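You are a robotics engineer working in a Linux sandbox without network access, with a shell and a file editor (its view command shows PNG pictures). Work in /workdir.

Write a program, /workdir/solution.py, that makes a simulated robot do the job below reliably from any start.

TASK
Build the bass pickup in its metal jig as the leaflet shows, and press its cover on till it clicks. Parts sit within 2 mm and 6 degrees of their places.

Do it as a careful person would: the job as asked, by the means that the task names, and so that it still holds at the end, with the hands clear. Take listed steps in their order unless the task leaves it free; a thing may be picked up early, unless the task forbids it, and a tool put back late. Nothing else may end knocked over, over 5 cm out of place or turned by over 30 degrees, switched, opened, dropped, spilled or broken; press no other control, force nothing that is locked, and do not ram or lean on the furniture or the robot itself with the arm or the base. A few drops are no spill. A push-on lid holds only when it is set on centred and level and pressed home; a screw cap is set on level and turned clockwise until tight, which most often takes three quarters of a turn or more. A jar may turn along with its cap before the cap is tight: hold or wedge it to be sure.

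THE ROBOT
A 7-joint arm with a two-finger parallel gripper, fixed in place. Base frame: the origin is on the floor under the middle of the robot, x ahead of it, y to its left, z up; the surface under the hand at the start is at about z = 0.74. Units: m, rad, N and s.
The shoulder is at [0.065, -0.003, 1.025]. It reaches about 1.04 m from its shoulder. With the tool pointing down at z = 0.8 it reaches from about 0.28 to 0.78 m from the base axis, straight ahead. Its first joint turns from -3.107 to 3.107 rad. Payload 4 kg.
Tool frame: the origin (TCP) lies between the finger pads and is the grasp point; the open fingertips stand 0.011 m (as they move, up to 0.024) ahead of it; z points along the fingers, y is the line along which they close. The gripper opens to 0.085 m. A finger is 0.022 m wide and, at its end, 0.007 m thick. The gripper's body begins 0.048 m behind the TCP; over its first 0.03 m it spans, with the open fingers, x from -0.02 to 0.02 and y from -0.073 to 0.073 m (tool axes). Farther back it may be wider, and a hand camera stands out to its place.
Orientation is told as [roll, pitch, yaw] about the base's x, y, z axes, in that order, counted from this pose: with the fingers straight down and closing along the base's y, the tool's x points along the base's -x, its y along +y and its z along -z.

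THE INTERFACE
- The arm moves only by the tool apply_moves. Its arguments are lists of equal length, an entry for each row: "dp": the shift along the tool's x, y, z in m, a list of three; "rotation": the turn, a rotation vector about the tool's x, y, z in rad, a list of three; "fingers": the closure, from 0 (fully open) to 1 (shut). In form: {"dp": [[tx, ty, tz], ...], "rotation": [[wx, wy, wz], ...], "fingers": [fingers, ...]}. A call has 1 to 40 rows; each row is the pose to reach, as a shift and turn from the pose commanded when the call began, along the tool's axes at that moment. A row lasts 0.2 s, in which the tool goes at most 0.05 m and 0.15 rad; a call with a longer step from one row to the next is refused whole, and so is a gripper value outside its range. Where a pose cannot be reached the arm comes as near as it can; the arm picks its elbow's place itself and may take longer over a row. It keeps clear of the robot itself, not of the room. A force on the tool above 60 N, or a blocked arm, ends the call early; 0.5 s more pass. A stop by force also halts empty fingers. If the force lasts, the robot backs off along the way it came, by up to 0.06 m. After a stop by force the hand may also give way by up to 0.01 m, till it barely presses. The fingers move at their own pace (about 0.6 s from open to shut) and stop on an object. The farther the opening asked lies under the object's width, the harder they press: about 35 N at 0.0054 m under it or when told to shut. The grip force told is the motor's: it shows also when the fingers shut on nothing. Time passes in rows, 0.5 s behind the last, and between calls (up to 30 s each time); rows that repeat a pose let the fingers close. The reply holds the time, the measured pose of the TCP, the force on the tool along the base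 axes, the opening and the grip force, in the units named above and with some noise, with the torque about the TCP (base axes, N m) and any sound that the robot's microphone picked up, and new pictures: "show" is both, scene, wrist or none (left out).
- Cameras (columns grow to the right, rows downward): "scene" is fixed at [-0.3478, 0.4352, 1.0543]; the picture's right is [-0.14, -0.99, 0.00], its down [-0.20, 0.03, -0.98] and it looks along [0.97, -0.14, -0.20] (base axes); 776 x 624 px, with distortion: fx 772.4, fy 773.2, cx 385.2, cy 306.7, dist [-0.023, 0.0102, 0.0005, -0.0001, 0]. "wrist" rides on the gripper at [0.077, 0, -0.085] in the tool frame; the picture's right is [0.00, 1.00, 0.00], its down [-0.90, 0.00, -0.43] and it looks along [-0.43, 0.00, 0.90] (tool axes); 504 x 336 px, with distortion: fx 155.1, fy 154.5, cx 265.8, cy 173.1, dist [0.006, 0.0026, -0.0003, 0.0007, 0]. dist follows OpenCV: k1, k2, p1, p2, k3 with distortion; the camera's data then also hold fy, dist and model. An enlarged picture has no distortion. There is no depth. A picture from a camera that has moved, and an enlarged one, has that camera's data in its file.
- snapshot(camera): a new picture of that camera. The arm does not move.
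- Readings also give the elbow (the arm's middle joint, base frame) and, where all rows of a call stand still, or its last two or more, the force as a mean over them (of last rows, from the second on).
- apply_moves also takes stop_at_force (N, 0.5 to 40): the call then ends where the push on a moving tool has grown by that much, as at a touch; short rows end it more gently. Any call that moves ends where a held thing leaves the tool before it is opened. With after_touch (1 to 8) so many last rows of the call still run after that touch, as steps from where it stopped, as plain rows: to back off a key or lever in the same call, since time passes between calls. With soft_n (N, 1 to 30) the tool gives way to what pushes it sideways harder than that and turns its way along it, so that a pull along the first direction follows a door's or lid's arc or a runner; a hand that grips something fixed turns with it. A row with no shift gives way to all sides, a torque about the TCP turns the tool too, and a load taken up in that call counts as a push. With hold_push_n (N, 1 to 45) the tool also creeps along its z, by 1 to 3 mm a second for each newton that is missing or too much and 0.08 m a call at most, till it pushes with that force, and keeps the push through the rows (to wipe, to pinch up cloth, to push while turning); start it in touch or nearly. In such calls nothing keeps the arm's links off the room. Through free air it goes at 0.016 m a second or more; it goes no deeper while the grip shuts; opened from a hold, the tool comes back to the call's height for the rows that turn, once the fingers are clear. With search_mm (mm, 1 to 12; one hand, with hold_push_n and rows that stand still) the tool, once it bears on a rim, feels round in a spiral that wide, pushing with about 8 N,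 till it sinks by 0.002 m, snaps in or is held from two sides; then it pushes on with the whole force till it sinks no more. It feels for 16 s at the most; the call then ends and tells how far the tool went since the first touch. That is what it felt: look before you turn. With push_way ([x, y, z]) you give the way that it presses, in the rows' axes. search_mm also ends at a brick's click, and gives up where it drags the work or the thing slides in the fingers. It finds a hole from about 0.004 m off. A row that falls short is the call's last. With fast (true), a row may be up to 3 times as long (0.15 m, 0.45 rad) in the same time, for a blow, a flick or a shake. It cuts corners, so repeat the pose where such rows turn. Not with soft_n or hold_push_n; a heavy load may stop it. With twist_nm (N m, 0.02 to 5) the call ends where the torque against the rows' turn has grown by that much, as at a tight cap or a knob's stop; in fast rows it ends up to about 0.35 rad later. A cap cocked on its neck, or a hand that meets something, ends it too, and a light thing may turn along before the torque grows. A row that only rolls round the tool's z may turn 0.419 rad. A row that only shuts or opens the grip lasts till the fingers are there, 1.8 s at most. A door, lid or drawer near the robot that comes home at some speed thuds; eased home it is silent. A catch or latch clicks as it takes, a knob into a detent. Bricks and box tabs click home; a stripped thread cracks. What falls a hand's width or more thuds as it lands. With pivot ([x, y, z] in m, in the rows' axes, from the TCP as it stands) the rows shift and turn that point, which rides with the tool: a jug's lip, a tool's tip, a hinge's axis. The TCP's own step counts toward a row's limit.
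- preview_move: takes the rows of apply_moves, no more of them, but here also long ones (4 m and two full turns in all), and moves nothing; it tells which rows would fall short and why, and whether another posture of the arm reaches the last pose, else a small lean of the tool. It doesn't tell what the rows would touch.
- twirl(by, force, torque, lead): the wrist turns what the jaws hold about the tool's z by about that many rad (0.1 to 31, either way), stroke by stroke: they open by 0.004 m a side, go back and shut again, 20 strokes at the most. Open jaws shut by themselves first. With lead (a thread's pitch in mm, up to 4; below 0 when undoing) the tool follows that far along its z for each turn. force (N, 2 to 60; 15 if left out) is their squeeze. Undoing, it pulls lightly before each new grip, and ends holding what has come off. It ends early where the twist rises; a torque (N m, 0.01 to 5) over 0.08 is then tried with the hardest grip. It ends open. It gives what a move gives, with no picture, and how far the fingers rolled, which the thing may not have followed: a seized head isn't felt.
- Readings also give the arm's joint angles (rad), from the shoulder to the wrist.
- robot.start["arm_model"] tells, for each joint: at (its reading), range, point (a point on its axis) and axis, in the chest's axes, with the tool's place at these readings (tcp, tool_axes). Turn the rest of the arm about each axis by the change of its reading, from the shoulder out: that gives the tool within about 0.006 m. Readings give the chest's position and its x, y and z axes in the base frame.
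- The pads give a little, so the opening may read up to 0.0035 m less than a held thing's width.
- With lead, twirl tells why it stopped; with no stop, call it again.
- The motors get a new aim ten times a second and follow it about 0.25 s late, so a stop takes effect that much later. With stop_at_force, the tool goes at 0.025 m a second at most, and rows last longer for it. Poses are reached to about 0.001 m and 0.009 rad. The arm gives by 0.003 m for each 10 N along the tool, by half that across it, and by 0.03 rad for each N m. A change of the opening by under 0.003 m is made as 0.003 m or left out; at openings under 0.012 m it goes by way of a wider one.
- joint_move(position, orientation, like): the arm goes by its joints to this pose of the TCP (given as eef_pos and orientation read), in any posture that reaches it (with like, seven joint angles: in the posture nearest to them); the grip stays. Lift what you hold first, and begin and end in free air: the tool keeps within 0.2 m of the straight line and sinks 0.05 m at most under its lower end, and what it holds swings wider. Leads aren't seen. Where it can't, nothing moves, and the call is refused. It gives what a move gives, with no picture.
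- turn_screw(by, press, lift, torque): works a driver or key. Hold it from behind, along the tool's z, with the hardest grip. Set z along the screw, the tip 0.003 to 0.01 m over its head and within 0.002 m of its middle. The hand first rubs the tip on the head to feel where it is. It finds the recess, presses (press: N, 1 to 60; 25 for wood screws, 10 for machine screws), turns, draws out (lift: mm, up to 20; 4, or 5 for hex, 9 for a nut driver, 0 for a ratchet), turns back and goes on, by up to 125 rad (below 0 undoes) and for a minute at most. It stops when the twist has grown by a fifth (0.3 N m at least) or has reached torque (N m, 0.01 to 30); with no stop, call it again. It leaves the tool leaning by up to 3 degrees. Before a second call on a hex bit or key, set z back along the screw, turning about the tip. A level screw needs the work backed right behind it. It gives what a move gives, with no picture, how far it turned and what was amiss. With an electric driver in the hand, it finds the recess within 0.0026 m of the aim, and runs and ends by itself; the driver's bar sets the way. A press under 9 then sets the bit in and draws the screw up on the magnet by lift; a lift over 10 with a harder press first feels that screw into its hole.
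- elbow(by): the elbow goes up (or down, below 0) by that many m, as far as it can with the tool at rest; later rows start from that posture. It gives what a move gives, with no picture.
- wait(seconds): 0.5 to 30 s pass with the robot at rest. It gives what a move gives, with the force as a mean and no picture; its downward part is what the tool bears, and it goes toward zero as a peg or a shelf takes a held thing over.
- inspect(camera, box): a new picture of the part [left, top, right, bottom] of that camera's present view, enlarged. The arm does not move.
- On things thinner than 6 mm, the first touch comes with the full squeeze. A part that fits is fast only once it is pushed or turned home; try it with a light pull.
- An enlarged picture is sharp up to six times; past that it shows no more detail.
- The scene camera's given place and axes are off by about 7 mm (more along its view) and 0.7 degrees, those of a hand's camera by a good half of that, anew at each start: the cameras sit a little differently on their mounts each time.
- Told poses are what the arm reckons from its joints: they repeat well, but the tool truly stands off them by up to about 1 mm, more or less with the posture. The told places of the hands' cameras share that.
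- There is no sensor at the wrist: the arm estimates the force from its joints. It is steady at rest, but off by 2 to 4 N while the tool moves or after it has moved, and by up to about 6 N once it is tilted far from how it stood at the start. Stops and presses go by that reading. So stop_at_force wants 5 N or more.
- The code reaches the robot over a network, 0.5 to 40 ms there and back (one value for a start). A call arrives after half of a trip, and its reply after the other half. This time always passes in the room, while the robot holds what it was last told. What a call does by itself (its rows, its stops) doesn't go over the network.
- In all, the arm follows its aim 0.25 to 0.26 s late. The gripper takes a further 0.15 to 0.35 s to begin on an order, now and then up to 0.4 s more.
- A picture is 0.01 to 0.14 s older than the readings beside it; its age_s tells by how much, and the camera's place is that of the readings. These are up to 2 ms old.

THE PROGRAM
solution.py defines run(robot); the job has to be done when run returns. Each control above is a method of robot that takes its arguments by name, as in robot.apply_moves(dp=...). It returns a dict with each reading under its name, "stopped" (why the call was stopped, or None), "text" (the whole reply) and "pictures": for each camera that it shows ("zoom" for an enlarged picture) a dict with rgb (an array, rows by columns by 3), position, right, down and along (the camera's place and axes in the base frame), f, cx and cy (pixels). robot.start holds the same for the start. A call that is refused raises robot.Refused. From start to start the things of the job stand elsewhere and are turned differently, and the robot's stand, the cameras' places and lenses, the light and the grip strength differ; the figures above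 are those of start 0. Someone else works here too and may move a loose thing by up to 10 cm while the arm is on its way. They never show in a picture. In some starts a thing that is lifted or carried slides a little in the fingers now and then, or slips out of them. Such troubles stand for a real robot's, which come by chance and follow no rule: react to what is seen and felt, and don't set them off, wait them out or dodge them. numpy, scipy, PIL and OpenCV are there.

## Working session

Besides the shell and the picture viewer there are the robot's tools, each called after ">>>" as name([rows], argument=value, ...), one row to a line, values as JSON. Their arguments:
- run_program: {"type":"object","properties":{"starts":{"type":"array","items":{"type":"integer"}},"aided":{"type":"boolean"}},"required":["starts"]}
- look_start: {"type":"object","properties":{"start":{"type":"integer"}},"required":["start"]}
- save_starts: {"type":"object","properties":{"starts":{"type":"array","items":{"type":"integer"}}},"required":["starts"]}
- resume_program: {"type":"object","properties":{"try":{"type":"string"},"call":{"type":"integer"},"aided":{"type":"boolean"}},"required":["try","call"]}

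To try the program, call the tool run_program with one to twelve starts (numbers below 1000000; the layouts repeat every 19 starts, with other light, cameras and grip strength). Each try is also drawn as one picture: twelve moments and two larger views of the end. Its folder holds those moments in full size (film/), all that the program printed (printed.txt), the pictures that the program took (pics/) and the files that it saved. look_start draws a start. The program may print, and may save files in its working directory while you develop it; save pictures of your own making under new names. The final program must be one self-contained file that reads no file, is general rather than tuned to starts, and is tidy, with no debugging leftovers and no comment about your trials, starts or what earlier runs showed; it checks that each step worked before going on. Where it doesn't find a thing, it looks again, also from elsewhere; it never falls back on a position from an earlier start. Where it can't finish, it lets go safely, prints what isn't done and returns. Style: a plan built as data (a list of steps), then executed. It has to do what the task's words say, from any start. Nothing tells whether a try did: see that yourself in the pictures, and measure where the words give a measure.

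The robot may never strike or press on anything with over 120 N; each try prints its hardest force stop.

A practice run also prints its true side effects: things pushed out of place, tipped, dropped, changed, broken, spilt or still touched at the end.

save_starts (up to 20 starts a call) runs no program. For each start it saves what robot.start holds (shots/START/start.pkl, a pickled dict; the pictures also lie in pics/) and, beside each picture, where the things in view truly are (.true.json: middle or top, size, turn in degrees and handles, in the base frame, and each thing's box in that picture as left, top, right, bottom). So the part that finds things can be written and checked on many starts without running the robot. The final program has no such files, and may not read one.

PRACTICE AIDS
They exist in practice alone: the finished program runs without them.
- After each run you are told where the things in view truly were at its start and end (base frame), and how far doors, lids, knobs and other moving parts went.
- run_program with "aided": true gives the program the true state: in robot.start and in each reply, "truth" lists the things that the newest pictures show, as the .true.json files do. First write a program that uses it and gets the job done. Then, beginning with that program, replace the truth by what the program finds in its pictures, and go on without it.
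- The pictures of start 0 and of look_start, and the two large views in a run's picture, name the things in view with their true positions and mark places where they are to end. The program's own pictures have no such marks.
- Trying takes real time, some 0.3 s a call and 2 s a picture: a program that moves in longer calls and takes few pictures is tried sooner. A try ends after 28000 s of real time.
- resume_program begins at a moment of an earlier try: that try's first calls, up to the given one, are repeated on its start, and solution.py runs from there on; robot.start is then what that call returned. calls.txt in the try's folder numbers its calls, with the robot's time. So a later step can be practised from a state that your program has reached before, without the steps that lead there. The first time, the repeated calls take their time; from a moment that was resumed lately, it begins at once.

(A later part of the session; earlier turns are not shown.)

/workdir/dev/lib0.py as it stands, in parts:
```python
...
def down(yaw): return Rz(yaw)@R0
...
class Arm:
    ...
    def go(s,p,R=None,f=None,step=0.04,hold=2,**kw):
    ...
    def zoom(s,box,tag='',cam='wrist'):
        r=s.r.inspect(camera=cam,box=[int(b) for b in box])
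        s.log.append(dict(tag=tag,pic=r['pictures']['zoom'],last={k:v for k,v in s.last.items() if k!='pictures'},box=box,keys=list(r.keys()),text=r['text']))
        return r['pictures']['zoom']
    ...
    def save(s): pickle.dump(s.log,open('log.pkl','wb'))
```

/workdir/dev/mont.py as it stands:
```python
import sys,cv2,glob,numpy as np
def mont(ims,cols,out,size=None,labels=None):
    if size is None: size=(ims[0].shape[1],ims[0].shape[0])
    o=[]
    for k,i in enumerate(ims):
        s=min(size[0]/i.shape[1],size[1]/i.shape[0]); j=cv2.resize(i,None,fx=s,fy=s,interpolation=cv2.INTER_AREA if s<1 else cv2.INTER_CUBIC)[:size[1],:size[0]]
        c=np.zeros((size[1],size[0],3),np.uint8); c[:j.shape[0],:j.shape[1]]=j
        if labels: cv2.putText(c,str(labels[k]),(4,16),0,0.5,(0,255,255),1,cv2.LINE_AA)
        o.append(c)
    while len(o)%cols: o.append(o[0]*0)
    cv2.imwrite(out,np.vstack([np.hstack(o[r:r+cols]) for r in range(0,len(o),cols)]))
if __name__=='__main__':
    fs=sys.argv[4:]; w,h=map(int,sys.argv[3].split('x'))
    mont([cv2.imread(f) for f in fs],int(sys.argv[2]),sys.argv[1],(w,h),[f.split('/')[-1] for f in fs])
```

View /workdir/v/a.png

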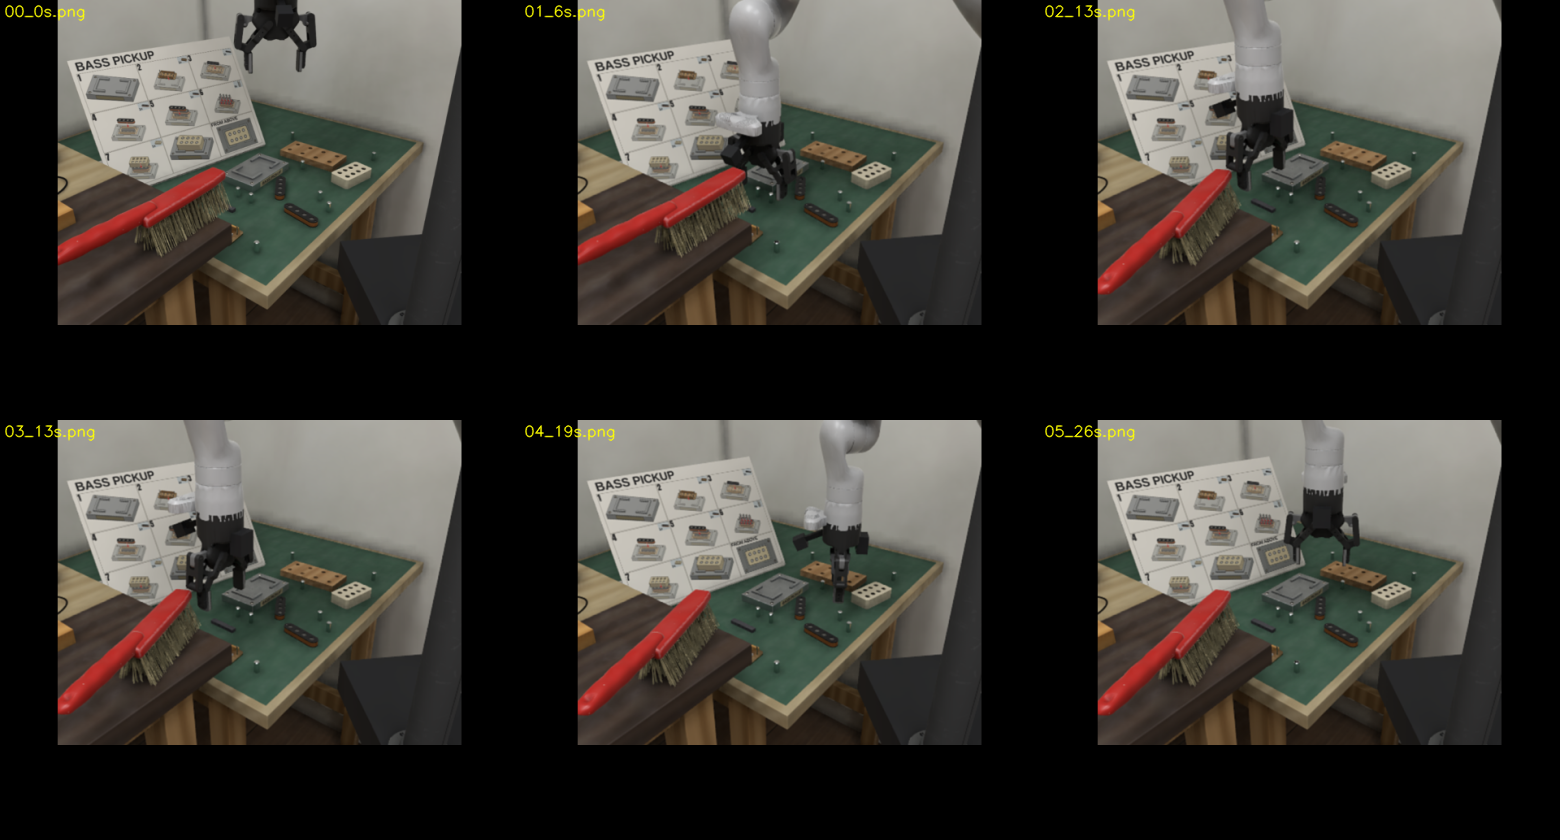

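View /workdir/v/b.png

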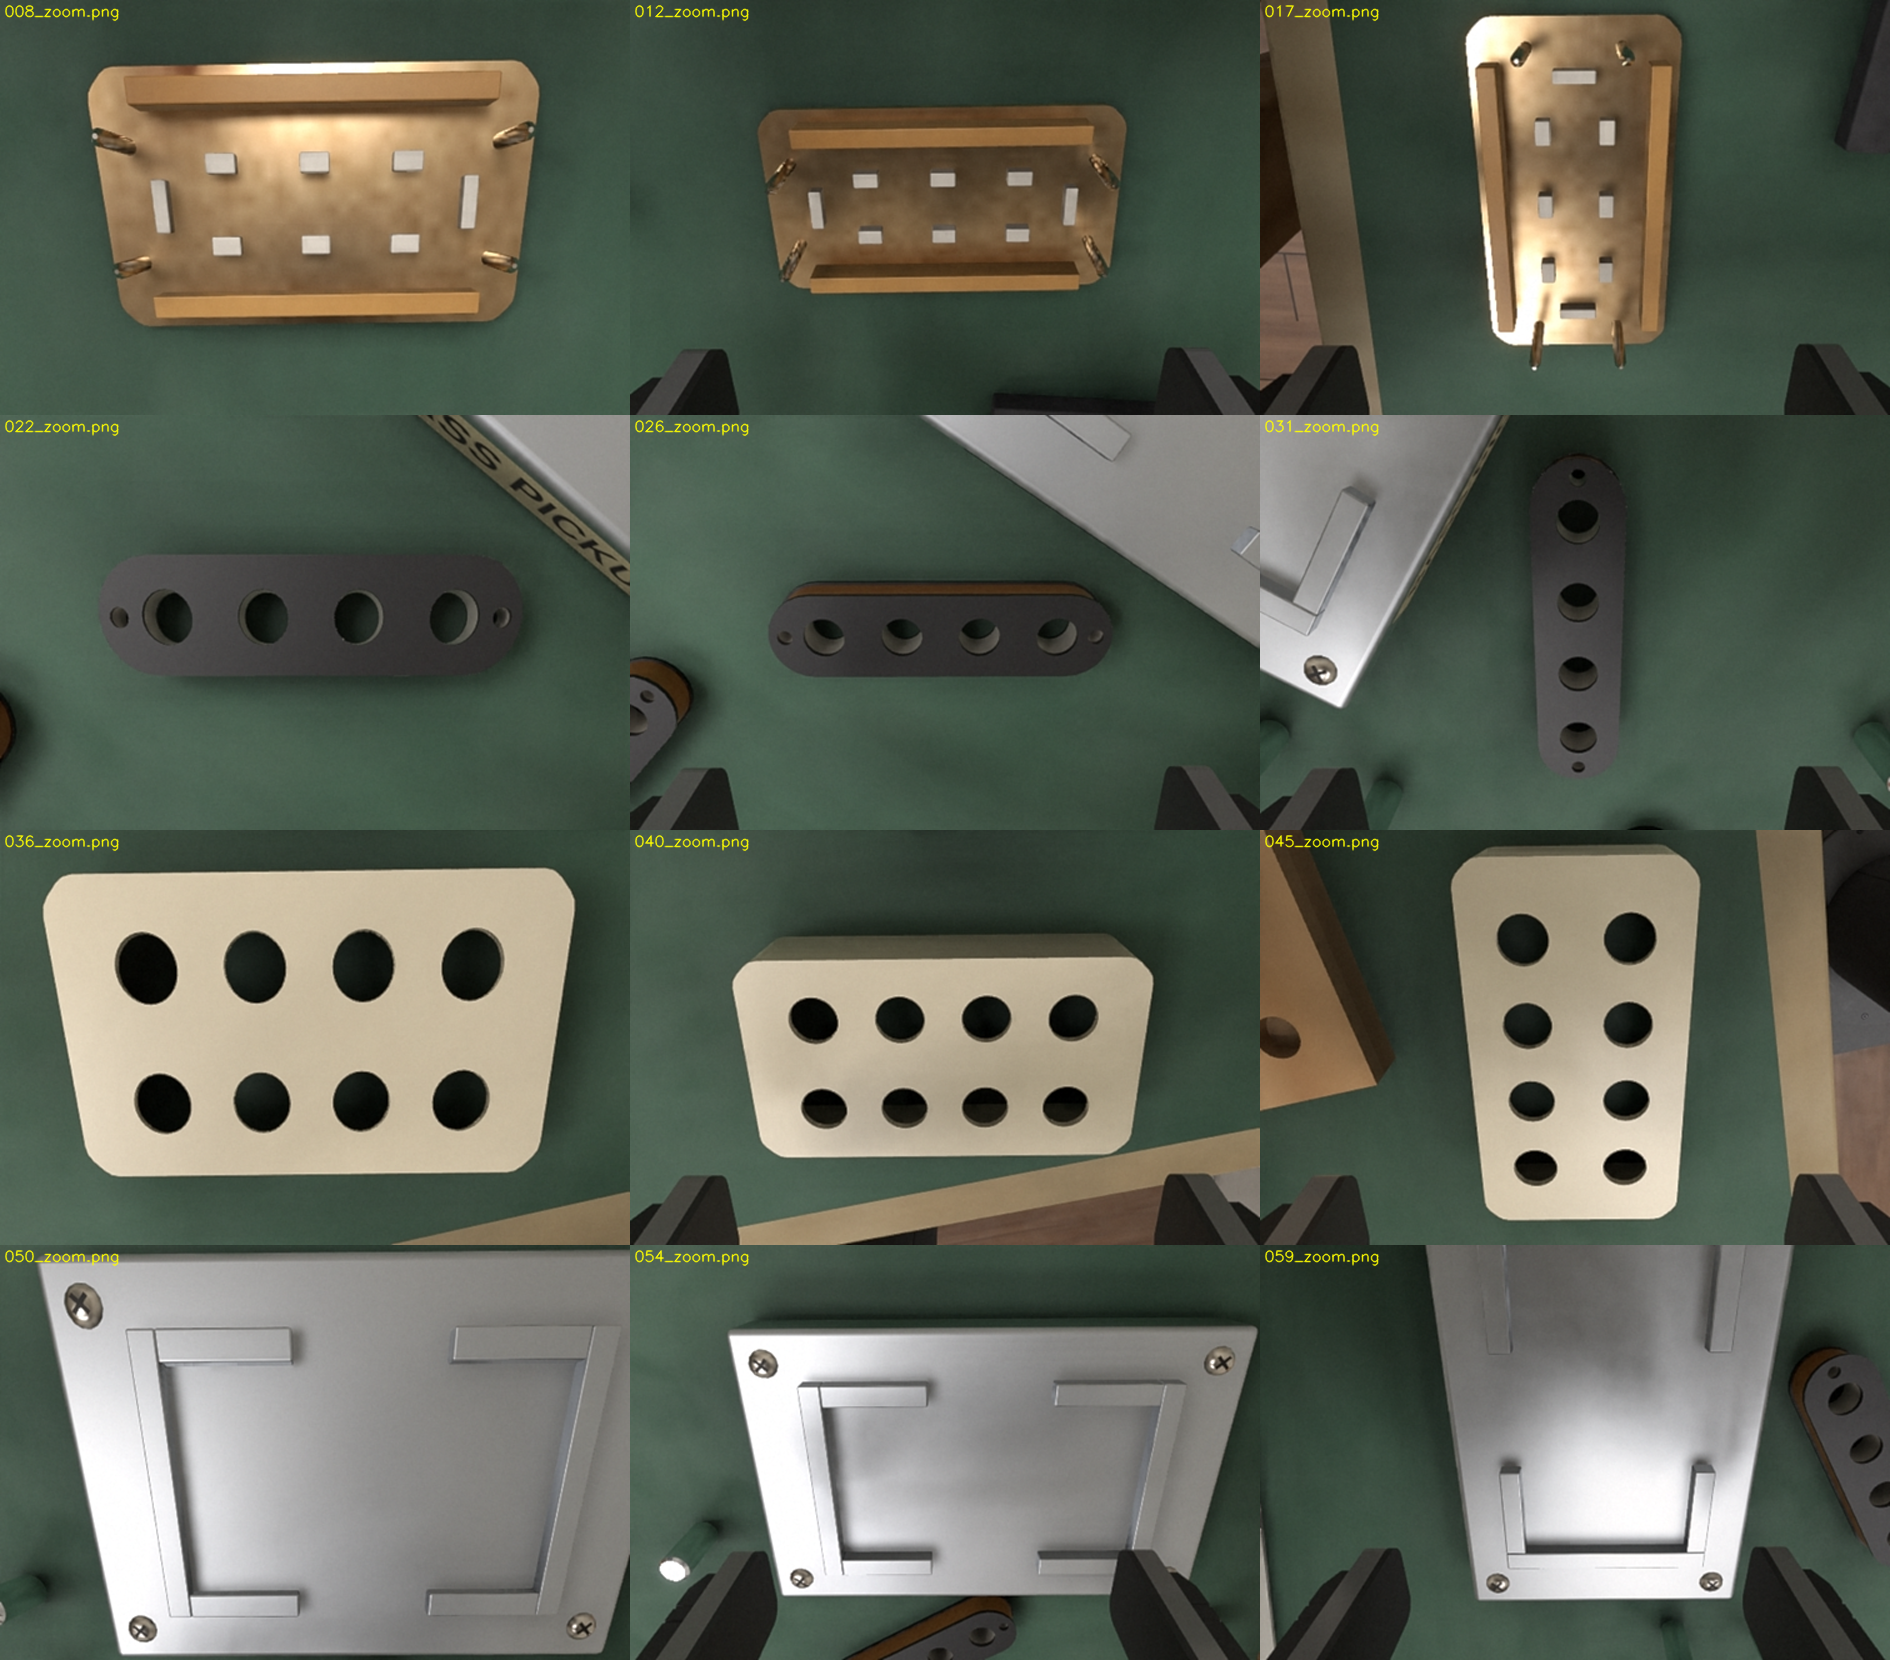

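```bash
cd /workdir; cat > dev/off.py <<'EOF'
import numpy as np,cv2,pickle,json,glob,sys
sys.path.insert(0,'/workdir/dev')
from mont import mont
from scipy.spatial.transform import Rotation as Rot
def CR(p): return np.array([p['right'],p['down'],p['along']]).T
def proj(p,X):
    q=(np.asarray(X)-p['position'])@CR(p); z=np.maximum(q[...,2],1e-6); x=q[...,0]/z; y=q[...,1]/z
    if 'dist' in p:
        k1,k2,p1,p2,k3=p['dist']; r=x*x+y*y; g=1+k1*r+k2*r*r
        x,y=x*g+2*p1*x*y+p2*(r+2*x*x), y*g+p1*(r+2*y*y)+2*p2*x*y
    return np.stack([p['cx']+p['f']*x,p['cy']+p.get('fy',p['f'])*y],-1)
def ortho(p,c,yaw,w,h,res,z):
    u=np.array([np.cos(yaw),np.sin(yaw),0]); v=np.array([-u[1],u[0],0])
    a,b=np.meshgrid((np.arange(int(w/res))+.5)*res-w/2,h/2-(np.arange(int(h/res))+.5)*res)
    X=np.array([c[0],c[1],z])+a[...,None]*u+b[...,None]*v
    m=proj(p,X).astype(np.float32)
    return cv2.remap(p['rgb'],m[...,0],m[...,1],cv2.INTER_CUBIC)
EOF
cat > dev/t1.py <<'EOF'
from off import *
blk={0:(.571,.324),1:(.642,.253),2:(.536,.359),3:(.571,.253),4:(.501,.253),6:(.501,.183),7:(.536,.147),9:(.465,.359),10:(.5,.395),11:(.394,.289),12:(.536,.289),13:(.465,.359),14:(.43,.324)}
ims=[]
for s in [2,6,7,9,11,14]:
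    d=pickle.load(open(f'shots/{s}/start.pkl','rb')); p=d['pictures']['wrist']
    o=ortho(p,np.array(blk[s])+np.array([-.707,.707])*0.15,-np.pi/4,1.0,0.8,0.0016,0.74)[...,::-1].copy()
    for k in range(-6,4):
        x=int((k*.1+.15+.5)/.0016); cv2.line(o,(x,0),(x,500),(255,255,0) if k==0 else (120,120,0),1)
    for k in range(-4,5):
        y=int((.4-k*.1)/.0016); cv2.line(o,(0,y),(700,y),(255,255,0) if k==0 else (120,120,0),1)
    ims.append(o)
mont(ims,3,'v/a.png',labels=[2,6,7,9,11,14])
L=pickle.load(open('runs/003_start6/log.pkl','rb'))
R0=np.diag([-1.,1.,-1.])
for l in L:
    R=Rot.from_euler('xyz',l['last']['orientation']).as_matrix()@R0; p=l['pic']
    print(l['tag'],np.round(R.T@(p['position']-l['last']['eef_pos'])*1e3,2),np.round(Rot.from_matrix(R.T@CR(p)).as_rotvec(),4),l['box'] and np.round(l['box']),p['f'],p['cx'],p['cy'])
EOF
cd /workdir; PYTHONPATH=dev python3 dev/t1.py
cat > dev/e2.py <<'EOF'
def run(robot):
    a=Arm(robot); D=np.radians
    sc=robot.start['pictures']['scene']
    az=np.arctan2(*(np.array([0.3,0.25])-sc['position'][:2])[::-1])
    def shot(tag):
        q=np.array([sc['right'],sc['down'],sc['along']])@(a.p+[0,0,0.1]-sc['position']); u=sc['cx']+sc['f']*q[0]/q[2]; v=sc['cy']+sc['f']*q[1]/q[2]
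        a.zoom([u-170,v-140,u+170,v+140],tag,'scene')
    a.go([0.3,0.25,0.92],down(az)); shot('front')
    a.go(a.p,f=0.8,hold=6); shot('frontc')
    a.go(a.p,down(az-np.pi/2),f=0.8); shot('side')
    a.go(a.p,down(az-np.pi),f=0.5); shot('back')
    a.go(a.p,down(az-np.pi/2),f=0.0)
    for f in [0,0.1,0.2,0.3,0.4,0.5,0.6,0.7,0.75,0.8,0.85,0.9,1.0]:
        r=robot.apply_moves(dp=[[0,0,0]]*5,rotation=[[0,0,0]]*5,fingers=[f]*5); print(f,r['width'],r['gripper_force'])
    a.f=0.5
    # small steps
    p0=a.p.copy()
    for d in [[0,0,0],[.0003,0,0],[.0006,0,0],[.0009,0,0],[.0006,0,0],[.0003,0,0],[0,0,0],[0,.0003,0],[0,.0006,0],[0,0,0],[0,0,-.002],[0,0,-.004],[0,0,-.006],[0,0,-.02]]:
        a.go(p0+d)
    for i in range(3): a.go(a.p)
    a.save()
EOF
cat dev/lib0.py dev/e2.py > solution.py
```

```text
Traceback (most recent call last):
  File "/workdir/dev/t1.py", line 1, in <module>
    from off import *
  File "/workdir/dev/off.py", line 1, in <module>
    import numpy as np,cv2,pickle,json,glob,sys
ModuleNotFoundError: No module named 'cv2'
```

View /workdir/v/a.png

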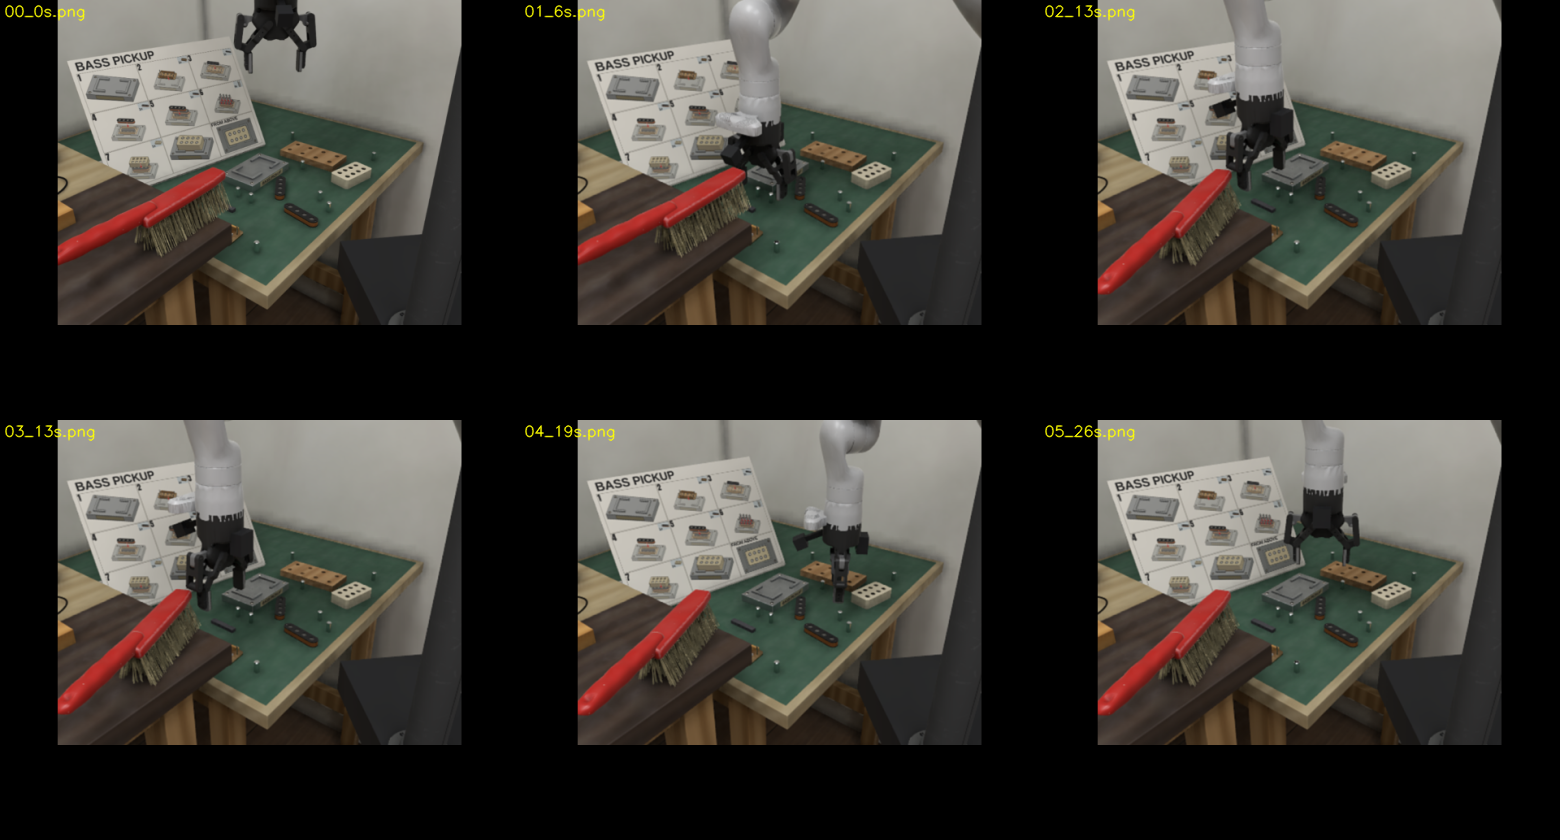

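>>> run_program(starts=[0])

```text
start 0: the program ran to its end; ended at 57 s after 39 calls; force stops 0; side effects: none; picture: runs/004_start0/film.png
truly, at the start (base frame, m): brass baseplate middle [0.451, 0.611, 0.751], turned -157.0 degrees; grey ferrite bar middle [0.387, 0.45, 0.744], turned 131.0 degrees; wound bobbin middle [0.365, 0.357, 0.746], turned 36.0 degrees; wound bobbin middle [0.341, 0.56, 0.746], turned -169.0 degrees; steel pole piece middle [0.32, 0.38, 0.751], turned -56.0 degrees; steel pole piece middle [0.674, 0.423, 0.751], turned 147.0 degrees; steel pole piece middle [0.566, 0.557, 0.751], turned -130.0 degrees; steel pole piece middle [0.543, 0.524, 0.751], turned 120.0 degrees; steel pole piece middle [0.457, 0.404, 0.751], turned 81.0 degrees; steel pole piece middle [0.593, 0.197, 0.751], turned 175.0 degrees; steel pole piece middle [0.681, 0.25, 0.751], turned -70.0 degrees; steel pole piece middle [0.389, 0.526, 0.751], turned -66.0 degrees; cream bass pickup cover middle [0.442, 0.305, 0.751], turned -134.0 degrees; hand brush middle [0.12, 0.665, 0.889], turned -43.0 degrees; pole block middle [0.571, 0.324, 0.748], turned -45.0 degrees
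truly, at the end (base frame, m): brass baseplate middle [0.451, 0.611, 0.751], turned -157.0 degrees; grey ferrite bar middle [0.387, 0.45, 0.744], turned 131.0 degrees; wound bobbin middle [0.365, 0.357, 0.746], turned 36.0 degrees; wound bobbin middle [0.341, 0.56, 0.746], turned -169.0 degrees; steel pole piece middle [0.32, 0.38, 0.751], turned -56.0 degrees; steel pole piece middle [0.674, 0.423, 0.751], turned 147.0 degrees; steel pole piece middle [0.566, 0.557, 0.751], turned -130.0 degrees; steel pole piece middle [0.543, 0.524, 0.751], turned 120.0 degrees; steel pole piece middle [0.457, 0.404, 0.751], turned 81.0 degrees; steel pole piece middle [0.593, 0.197, 0.751], turned 175.0 degrees; steel pole piece middle [0.681, 0.25, 0.751], turned -70.0 degrees; steel pole piece middle [0.389, 0.526, 0.751], turned -66.0 degrees; cream bass pickup cover middle [0.442, 0.305, 0.751], turned -134.0 degrees; pole block middle [0.571, 0.324, 0.748], turned -45.0 degrees; hand brush middle [0.12, 0.665, 0.889], turned -43.0 degrees
5] rot mrad [ 2.5  1.4 -0.7] F [0.7, -1.9, -1.5] w 0.0429 0.0 q [1.094, 0.257, 0.365, 2.026, -0.12, 0.878, 0.627] None t 41.4
go [0.3009 0.25   0.92  ] err mm [-0.2 -0.3  0.5] rot mrad [ 2.5  1.4 -0.7] F [0.7, -1.9, -1.3] w 0.0429 0.0 q [1.094, 0.257, 0.365, 2.026, -0.12, 0.878, 0.627] None t 42.5
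go [0.3006 0.25   0.92  ] err mm [ 0.1 -0.3  0.5] rot mrad [ 2.5  1.4 -0.7] F [0.8, -1.9, -1.4] w 0.0429 0.1 q [1.094, 0.257, 0.365, 2.026, -0.12, 0.878, 0.627] None t 43.6
go [0.3003 0.25   0.92  ] err mm [ 0.4 -0.3  0.5] rot mrad [ 2.5  1.4 -0.7] F [0.7, -1.8, -1.4] w 0.0429 0.1 q [1.094, 0.257, 0.365, 2.026, -0.12, 0.878, 0.627] None t 44.7
go [0.3  0.25 0.92] err mm [ 0.7 -0.3  0.5] rot mrad [ 2.5  1.4 -0.7] F [0.8, -2.0, -1.4] w 0.0429 0.1 q [1.094, 0.257, 0.365, 2.026, -0.12, 0.878, 0.627] None t 45.8
go [0.3    0.2503 0.92  ] err mm [-0.5 -0.7  0.4] rot mrad [ 2.5  1.4 -0.7] F [0.8, -2.3, -0.3] w 0.0429 0.0 q [1.098, 0.255, 0.363, 2.028, -0.12, 0.878, 0.623] None t 47.0
go [0.3    0.2506 0.92  ] err mm [-0.2  0.2  0.5] rot mrad [ 2.5  1.4 -0.7] F [1.0, -2.4, -0.8] w 0.0429 0.0 q [1.098, 0.257, 0.363, 2.025, -0.12, 0.878, 0.621] None t 48.1
go [0.3  0.25 0.92] err mm [-0.3 -0.3  0.2] rot mrad [ 2.5  1.4 -0.7] F [0.7, -1.7, -1.2] w 0.0429 0.1 q [1.096, 0.255, 0.363, 2.028, -0.12, 0.878, 0.623] None t 49.2
go [0.3   0.25  0.918] err mm [-0.3  0.   0.2] rot mrad [ 2.5  1.4 -0.7] F [0.6, -1.4, -1.3] w 0.0429 0.0 q [1.127, 0.262, 0.401, 2.032, -0.136, 0.871, 0.641] None t 50.3
go [0.3   0.25  0.916] err mm [-0.2 -0.1  0.1] rot mrad [ 2.5  1.4 -0.7] F [0.4, -1.5, -0.8] w 0.0429 0.1 q [1.126, 0.265, 0.4, 2.035, -0.138, 0.864, 0.642] None t 51.4
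go [0.3   0.25  0.914] err mm [-0.4 -0.2  0.1] rot mrad [ 2.5  1.4 -0.7] F [0.4, -0.7, -0.1] w 0.0429 0.0 q [1.124, 0.271, 0.4, 2.039, -0.14, 0.859, 0.644] None t 52.5
go [0.3  0.25 0.9 ] err mm [ 0.  -0.9  0. ] rot mrad [ 2.5  1.4 -0.7] F [2.2, -1.0, 0.1] w 0.0429 0.1 q [1.11, 0.295, 0.389, 2.061, -0.155, 0.812, 0.661] None t 53.6
go [0.3  0.25 0.9 ] err mm [ 0.1 -0.8  0.1] rot mrad [ 2.5  1.4 -0.7] F [2.3, -0.9, 0.1] w 0.0429 0.0 q [1.112, 0.295, 0.389, 2.061, -0.155, 0.812, 0.661] None t 54.8
go [0.3  0.25 0.9 ] err mm [ 0.1 -0.8  0.1] rot mrad [ 2.5  1.4 -0.7] F [2.4, -0.9, 0.2] w 0.0429 0.0 q [1.112, 0.295, 0.389, 2.061, -0.155, 0.812, 0.661] None t 55.9
go [0.3  0.25 0.9 ] err mm [ 0.1 -0.8  0.1] rot mrad [ 2.5  1.4 -0.7] F [2.3, -0.8, 0.0] w 0.0429 0.0 q [1.112, 0.295, 0.389, 2.061, -0.155, 0.812, 0.661] None t 57.0
```

```bash
cd /workdir; echo $PYTHONPATH; python3 dev/t1.py; head -24 runs/004*/printed.txt | cut -c1-200; python3 dev/mont.py v/b.png 2 776x640 runs/004*/pics/*zoom.png
```

```text
all [ 76.98   0.71 -84.45] [-0.3519 -0.3488  1.5423] [  0   0 504 336] 154.2 260.9 170.5
mid [ 76.98   0.71 -84.45] [-0.3519 -0.3488  1.5423] [130   0 400 250] 206.9 253.3 228.8
base0 [ 76.87   0.51 -84.4 ] [-0.3532 -0.349   1.5431] [180.  42. 348. 154.] 461.0 260.4 391.5
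base1 [ 77.05   0.51 -84.35] [-0.3528 -0.3469  1.5437] [181. 109. 349. 221.] 458.3 257.4 192.6
base2 [ 77.47  -0.21 -84.4 ] [-0.3486 -0.3453  1.5444] [180. 110. 348. 222.] 458.3 257.4 189.7
bob0 [ 77.23   0.32 -84.72] [-0.3496 -0.3449  1.544 ] [180.  41. 348. 153.] 461.0 260.4 391.5
bob1 [ 77.53   0.29 -84.34] [-0.3512 -0.3449  1.5442] [180. 107. 348. 219.] 458.3 257.4 195.6
bob2 [ 77.04  -0.64 -84.6 ] [-0.3459 -0.3477  1.5435] [181. 108. 349. 220.] 458.3 257.4 195.6
cover0 [ 77.52  -0.25 -84.7 ] [-0.3462 -0.3453  1.5436] [181.  41. 349. 153.] 461.0 257.5 391.5
cover1 [ 77.54  -0.53 -84.12] [-0.3469 -0.346   1.5434] [181. 109. 349. 221.] 458.3 257.4 189.7
cover2 [ 76.2   -0.83 -84.47] [-0.3455 -0.3503  1.5434] [180. 110. 348. 222.] 458.3 257.4 189.7
jig0 [ 77.41   0.12 -84.49] [-0.3492 -0.3457  1.5448] [159.  27. 369. 167.] 369.2 256.4 346.1
jig1 [ 77.7   -0.31 -84.59] [-0.3493 -0.3453  1.545 ] [160.  99. 370. 239.] 366.8 254.1 175.4
jig2 [ 76.59  -0.79 -84.43] [-0.3444 -0.3488  1.5421] [159. 100. 369. 240.] 366.8 256.4 173.0
go [0.3  0.25 0.92] err mm [0.  0.1 0.3] rot mrad [-1.1 -3.8  1.5] F [1.5, -0.8, -0.5] w 0.0851 0.0 q [0.866, 0.251, 0.075, 2.019, -0.021, 0.869, 2.086] None t 1.7
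go [0.3  0.25 0.92] err mm [0.1 0.  0.3] rot mrad [-1.1 -3.8  1.5] F [1.4, -0.9, -0.5] w 0.0163 0.1 q [0.864, 0.251, 0.075, 2.019, -0.021, 0.869, 2.086] None t 4.3
go [0.3  0.25 0.92] err mm [-0.4  0.2 -0.1] rot mrad [-2.9  0.8  1.3] F [1.2, -0.3, 0.5] w 0.0163 0.0 q [1.129, 0.262, 0.4, 2.026, -0.129, 0.881, 0.635] None t 7.7
go [0.3  0.25 0.92] err mm [ 0.6  0.  -0.3] rot mrad [-2.3  2.7 -1.1] F [0.0, 0.3, -1.3] w 0.0422 0.2 q [1.372, 0.297, 0.716, 2.032, -0.246, 0.902, -0.801] None t 11.0
go [0.3  0.25 0.92] err mm [-0.2 -0.4  0.6] rot mrad [ 2.5  1.4 -0.7] F [0.6, -2.1, -1.0] w 0.0851 0.1 q [1.098, 0.255, 0.363, 2.028, -0.12, 0.878, 0.623] None t 14.3
0 0.0851 0.1
0.1 0.0765 0.0
0.2 0.0685 0.0
0.3 0.0592 0.0
0.4 0.0512 0.0
0.5 0.0422 0.0
0.6 0.0346 0.2
0.7 0.0253 0.1
0.75 0.0211 0.1
0.8 0.0173 0.1
0.85 0.0125 0.0
0.9 0.009 0.0
1.0 0.0 28.5
go [0.3  0.25 0.92] err mm [-0.3 -0.4  0.5] rot mrad [ 2.5  1.4 -0.7] F [0.5, -2.1, -1.0] w 0.0429 0.1 q [1.098, 0.255, 0.363, 2.028, -0.12, 0.878, 0.623] None t 39.2
go [0.3003 0.25   0.92  ] err mm [ 0.4 -0.3  0.5] rot mrad [ 2.5  1.4 -0.7] F [0.7, -1.9, -1.5] w 0.0429 0.1 q [1.094, 0.257, 0.365, 2.026, -0.12, 0.878, 0.627] None t 40.3
go [0.3006 0.25   0.92  ] err mm [ 0.1 -0.3  0.5] rot mrad [ 2.5  1.4 -0.7] F [0.7, -1.9, -1.5] w 0.0429 0.0 q [1.094, 0.257, 0.365, 2.026, -0.12, 0.878, 0.627] None t 41.4
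go [0.3009 0.25   0.92  ] err mm [-0.2 -0.3  0.5] rot mrad [ 2.5  1.4 -0.7] F [0.7, -1.9, -1.3] w 0.0429 0.0 q [1.094, 0.257, 0.365, 2.026, -0.12, 0.878, 0.627] None t 42.5
go [0.3006 0.25   0.92  ] err mm [ 0.1 -0.3  0.5] rot mrad [ 2.5  1.4 -0.7] F [0.8, -1.9, -1.4] w 0.0429 0.1 q [1.094, 0.257, 0.365, 2.026, -0.12, 0.878, 0.627] None t 43.6
go [0.3003 0.25   0.92  ] err mm [ 0.4 -0.3  0.5] rot mrad [ 2.5  1.4 -0.7] F [0.7, -1.8, -1.4] w 0.0429 0.1 q [1.094, 0.257, 0.365, 2.026, -0.12, 0.878, 0.627] None t 44.7
```

View /workdir/v/a.png

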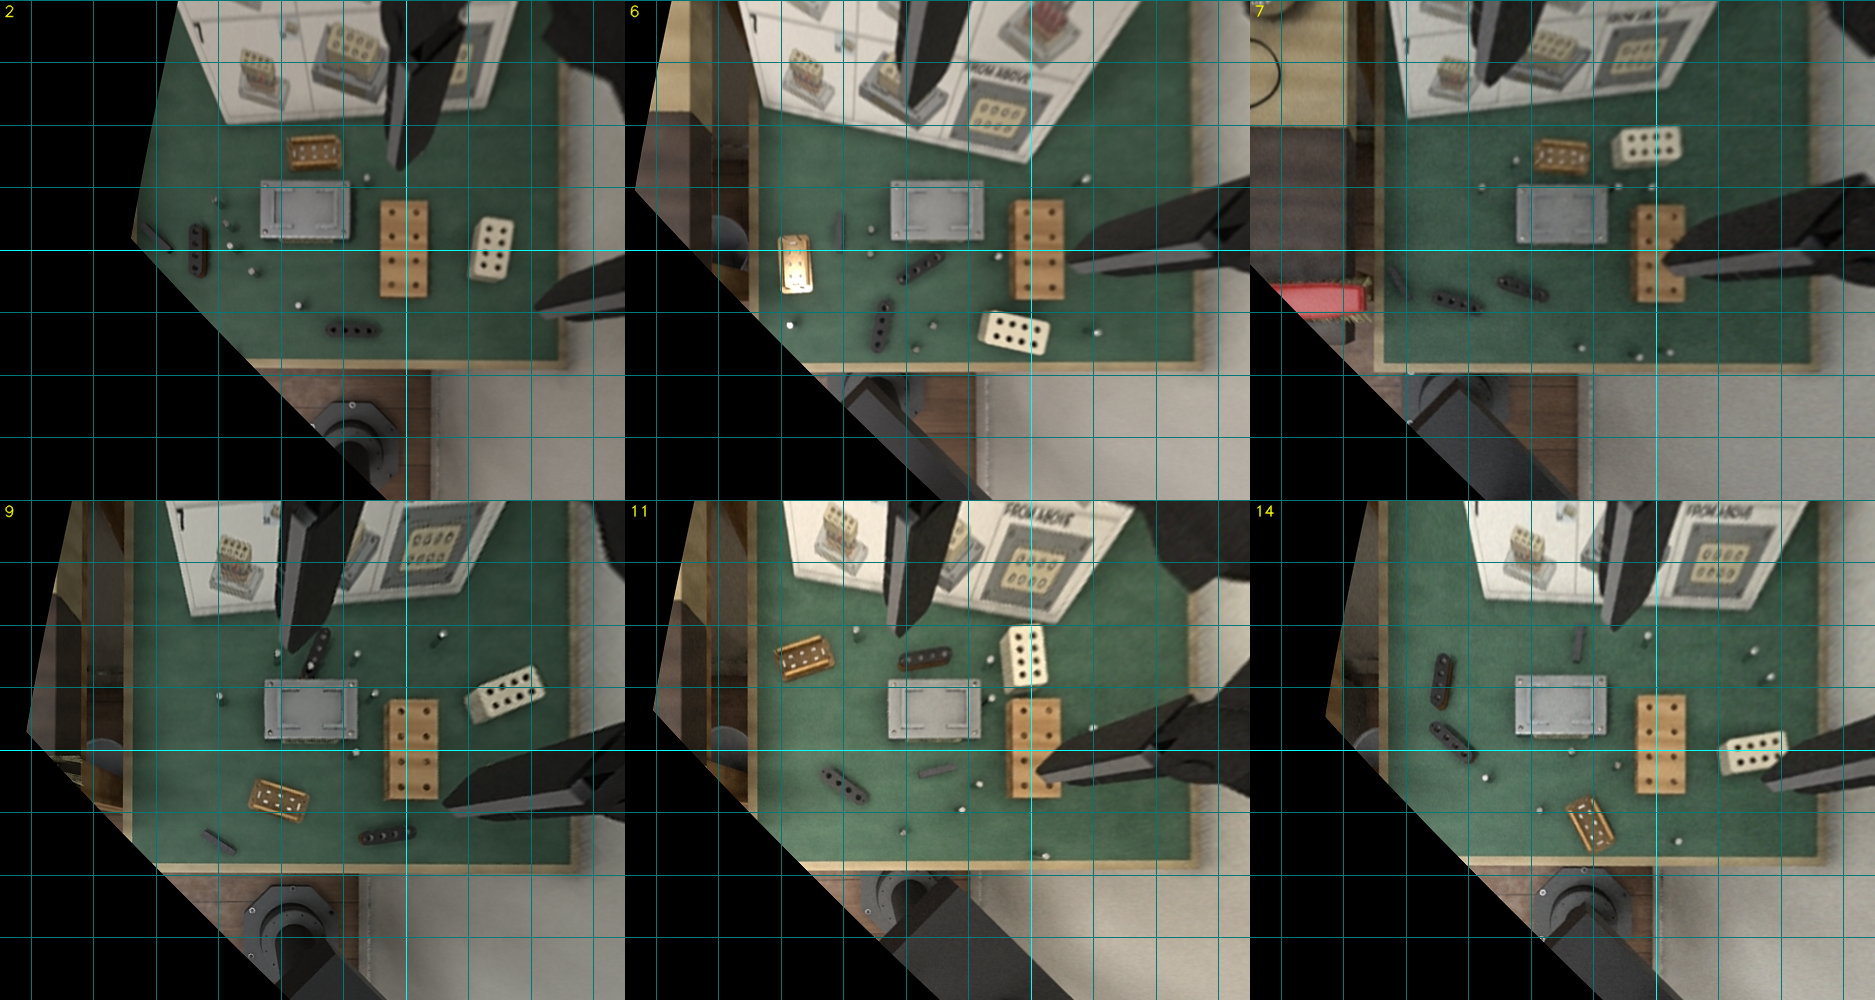

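View /workdir/v/b.png

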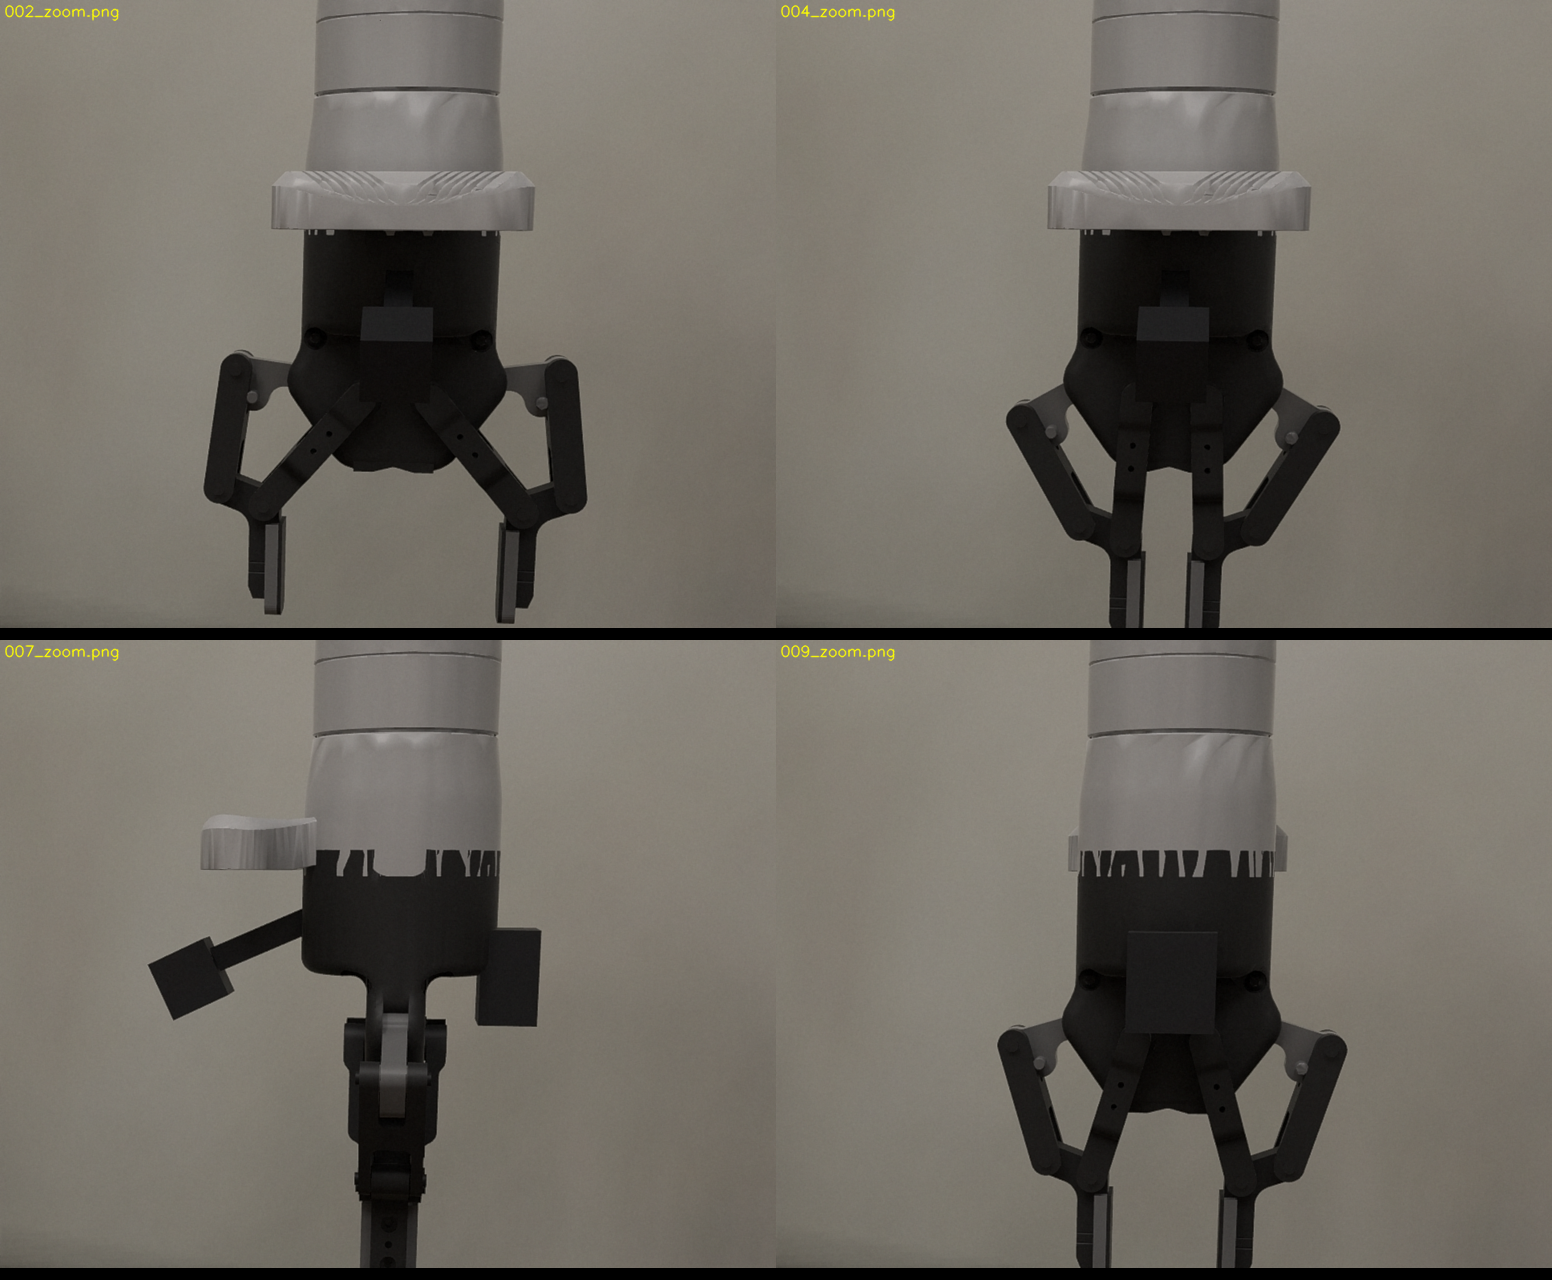

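```bash
cd /workdir; cat > dev/t2.py <<'EOF'
from off import *
L={l['tag']:l for l in pickle.load(open('runs/003_start6/log.pkl','rb'))}
def grid(o,w,h,res):
    o=o[...,::-1].copy()
    for k in range(-20,21):
        x=int((k*.01+w/2)/res); y=int((h/2-k*.01)/res)
        cv2.line(o,(x,0),(x,8),(0,255,255),1); cv2.line(o,(0,y),(8,y),(0,255,255),1)
        for j in range(-20,21): cv2.circle(o,(x,int((h/2-j*.01)/res)),1,(255,0,255) if j and k else (0,0,255),-1)
    return o
D=np.radians; ims=[]
for t,c,y,z in [('base0',(.222,.434),-132,.742),('base0',(.222,.434),-132,.750),('bob0',(.357,.291),-12,.752),('cover0',(.385,.122),-58,.762)]:
    ims.append(grid(ortho(L[t]['pic'],c,D(y),.11,.07,.000125,z),.11,.07,.000125))
c=np.array([.501,.183])+np.array([.707,-.707])*-.155+np.array([.707,.707])*.062
for t in ['jig1','jig0']: ims.append(grid(ortho(L[t]['pic'],c,D(-45),.176,.112,.0002,.756),.176,.112,.0002))
mont(ims,2,'v/a.png')
EOF
python3 dev/t2.py
```

```text
(no output)
```

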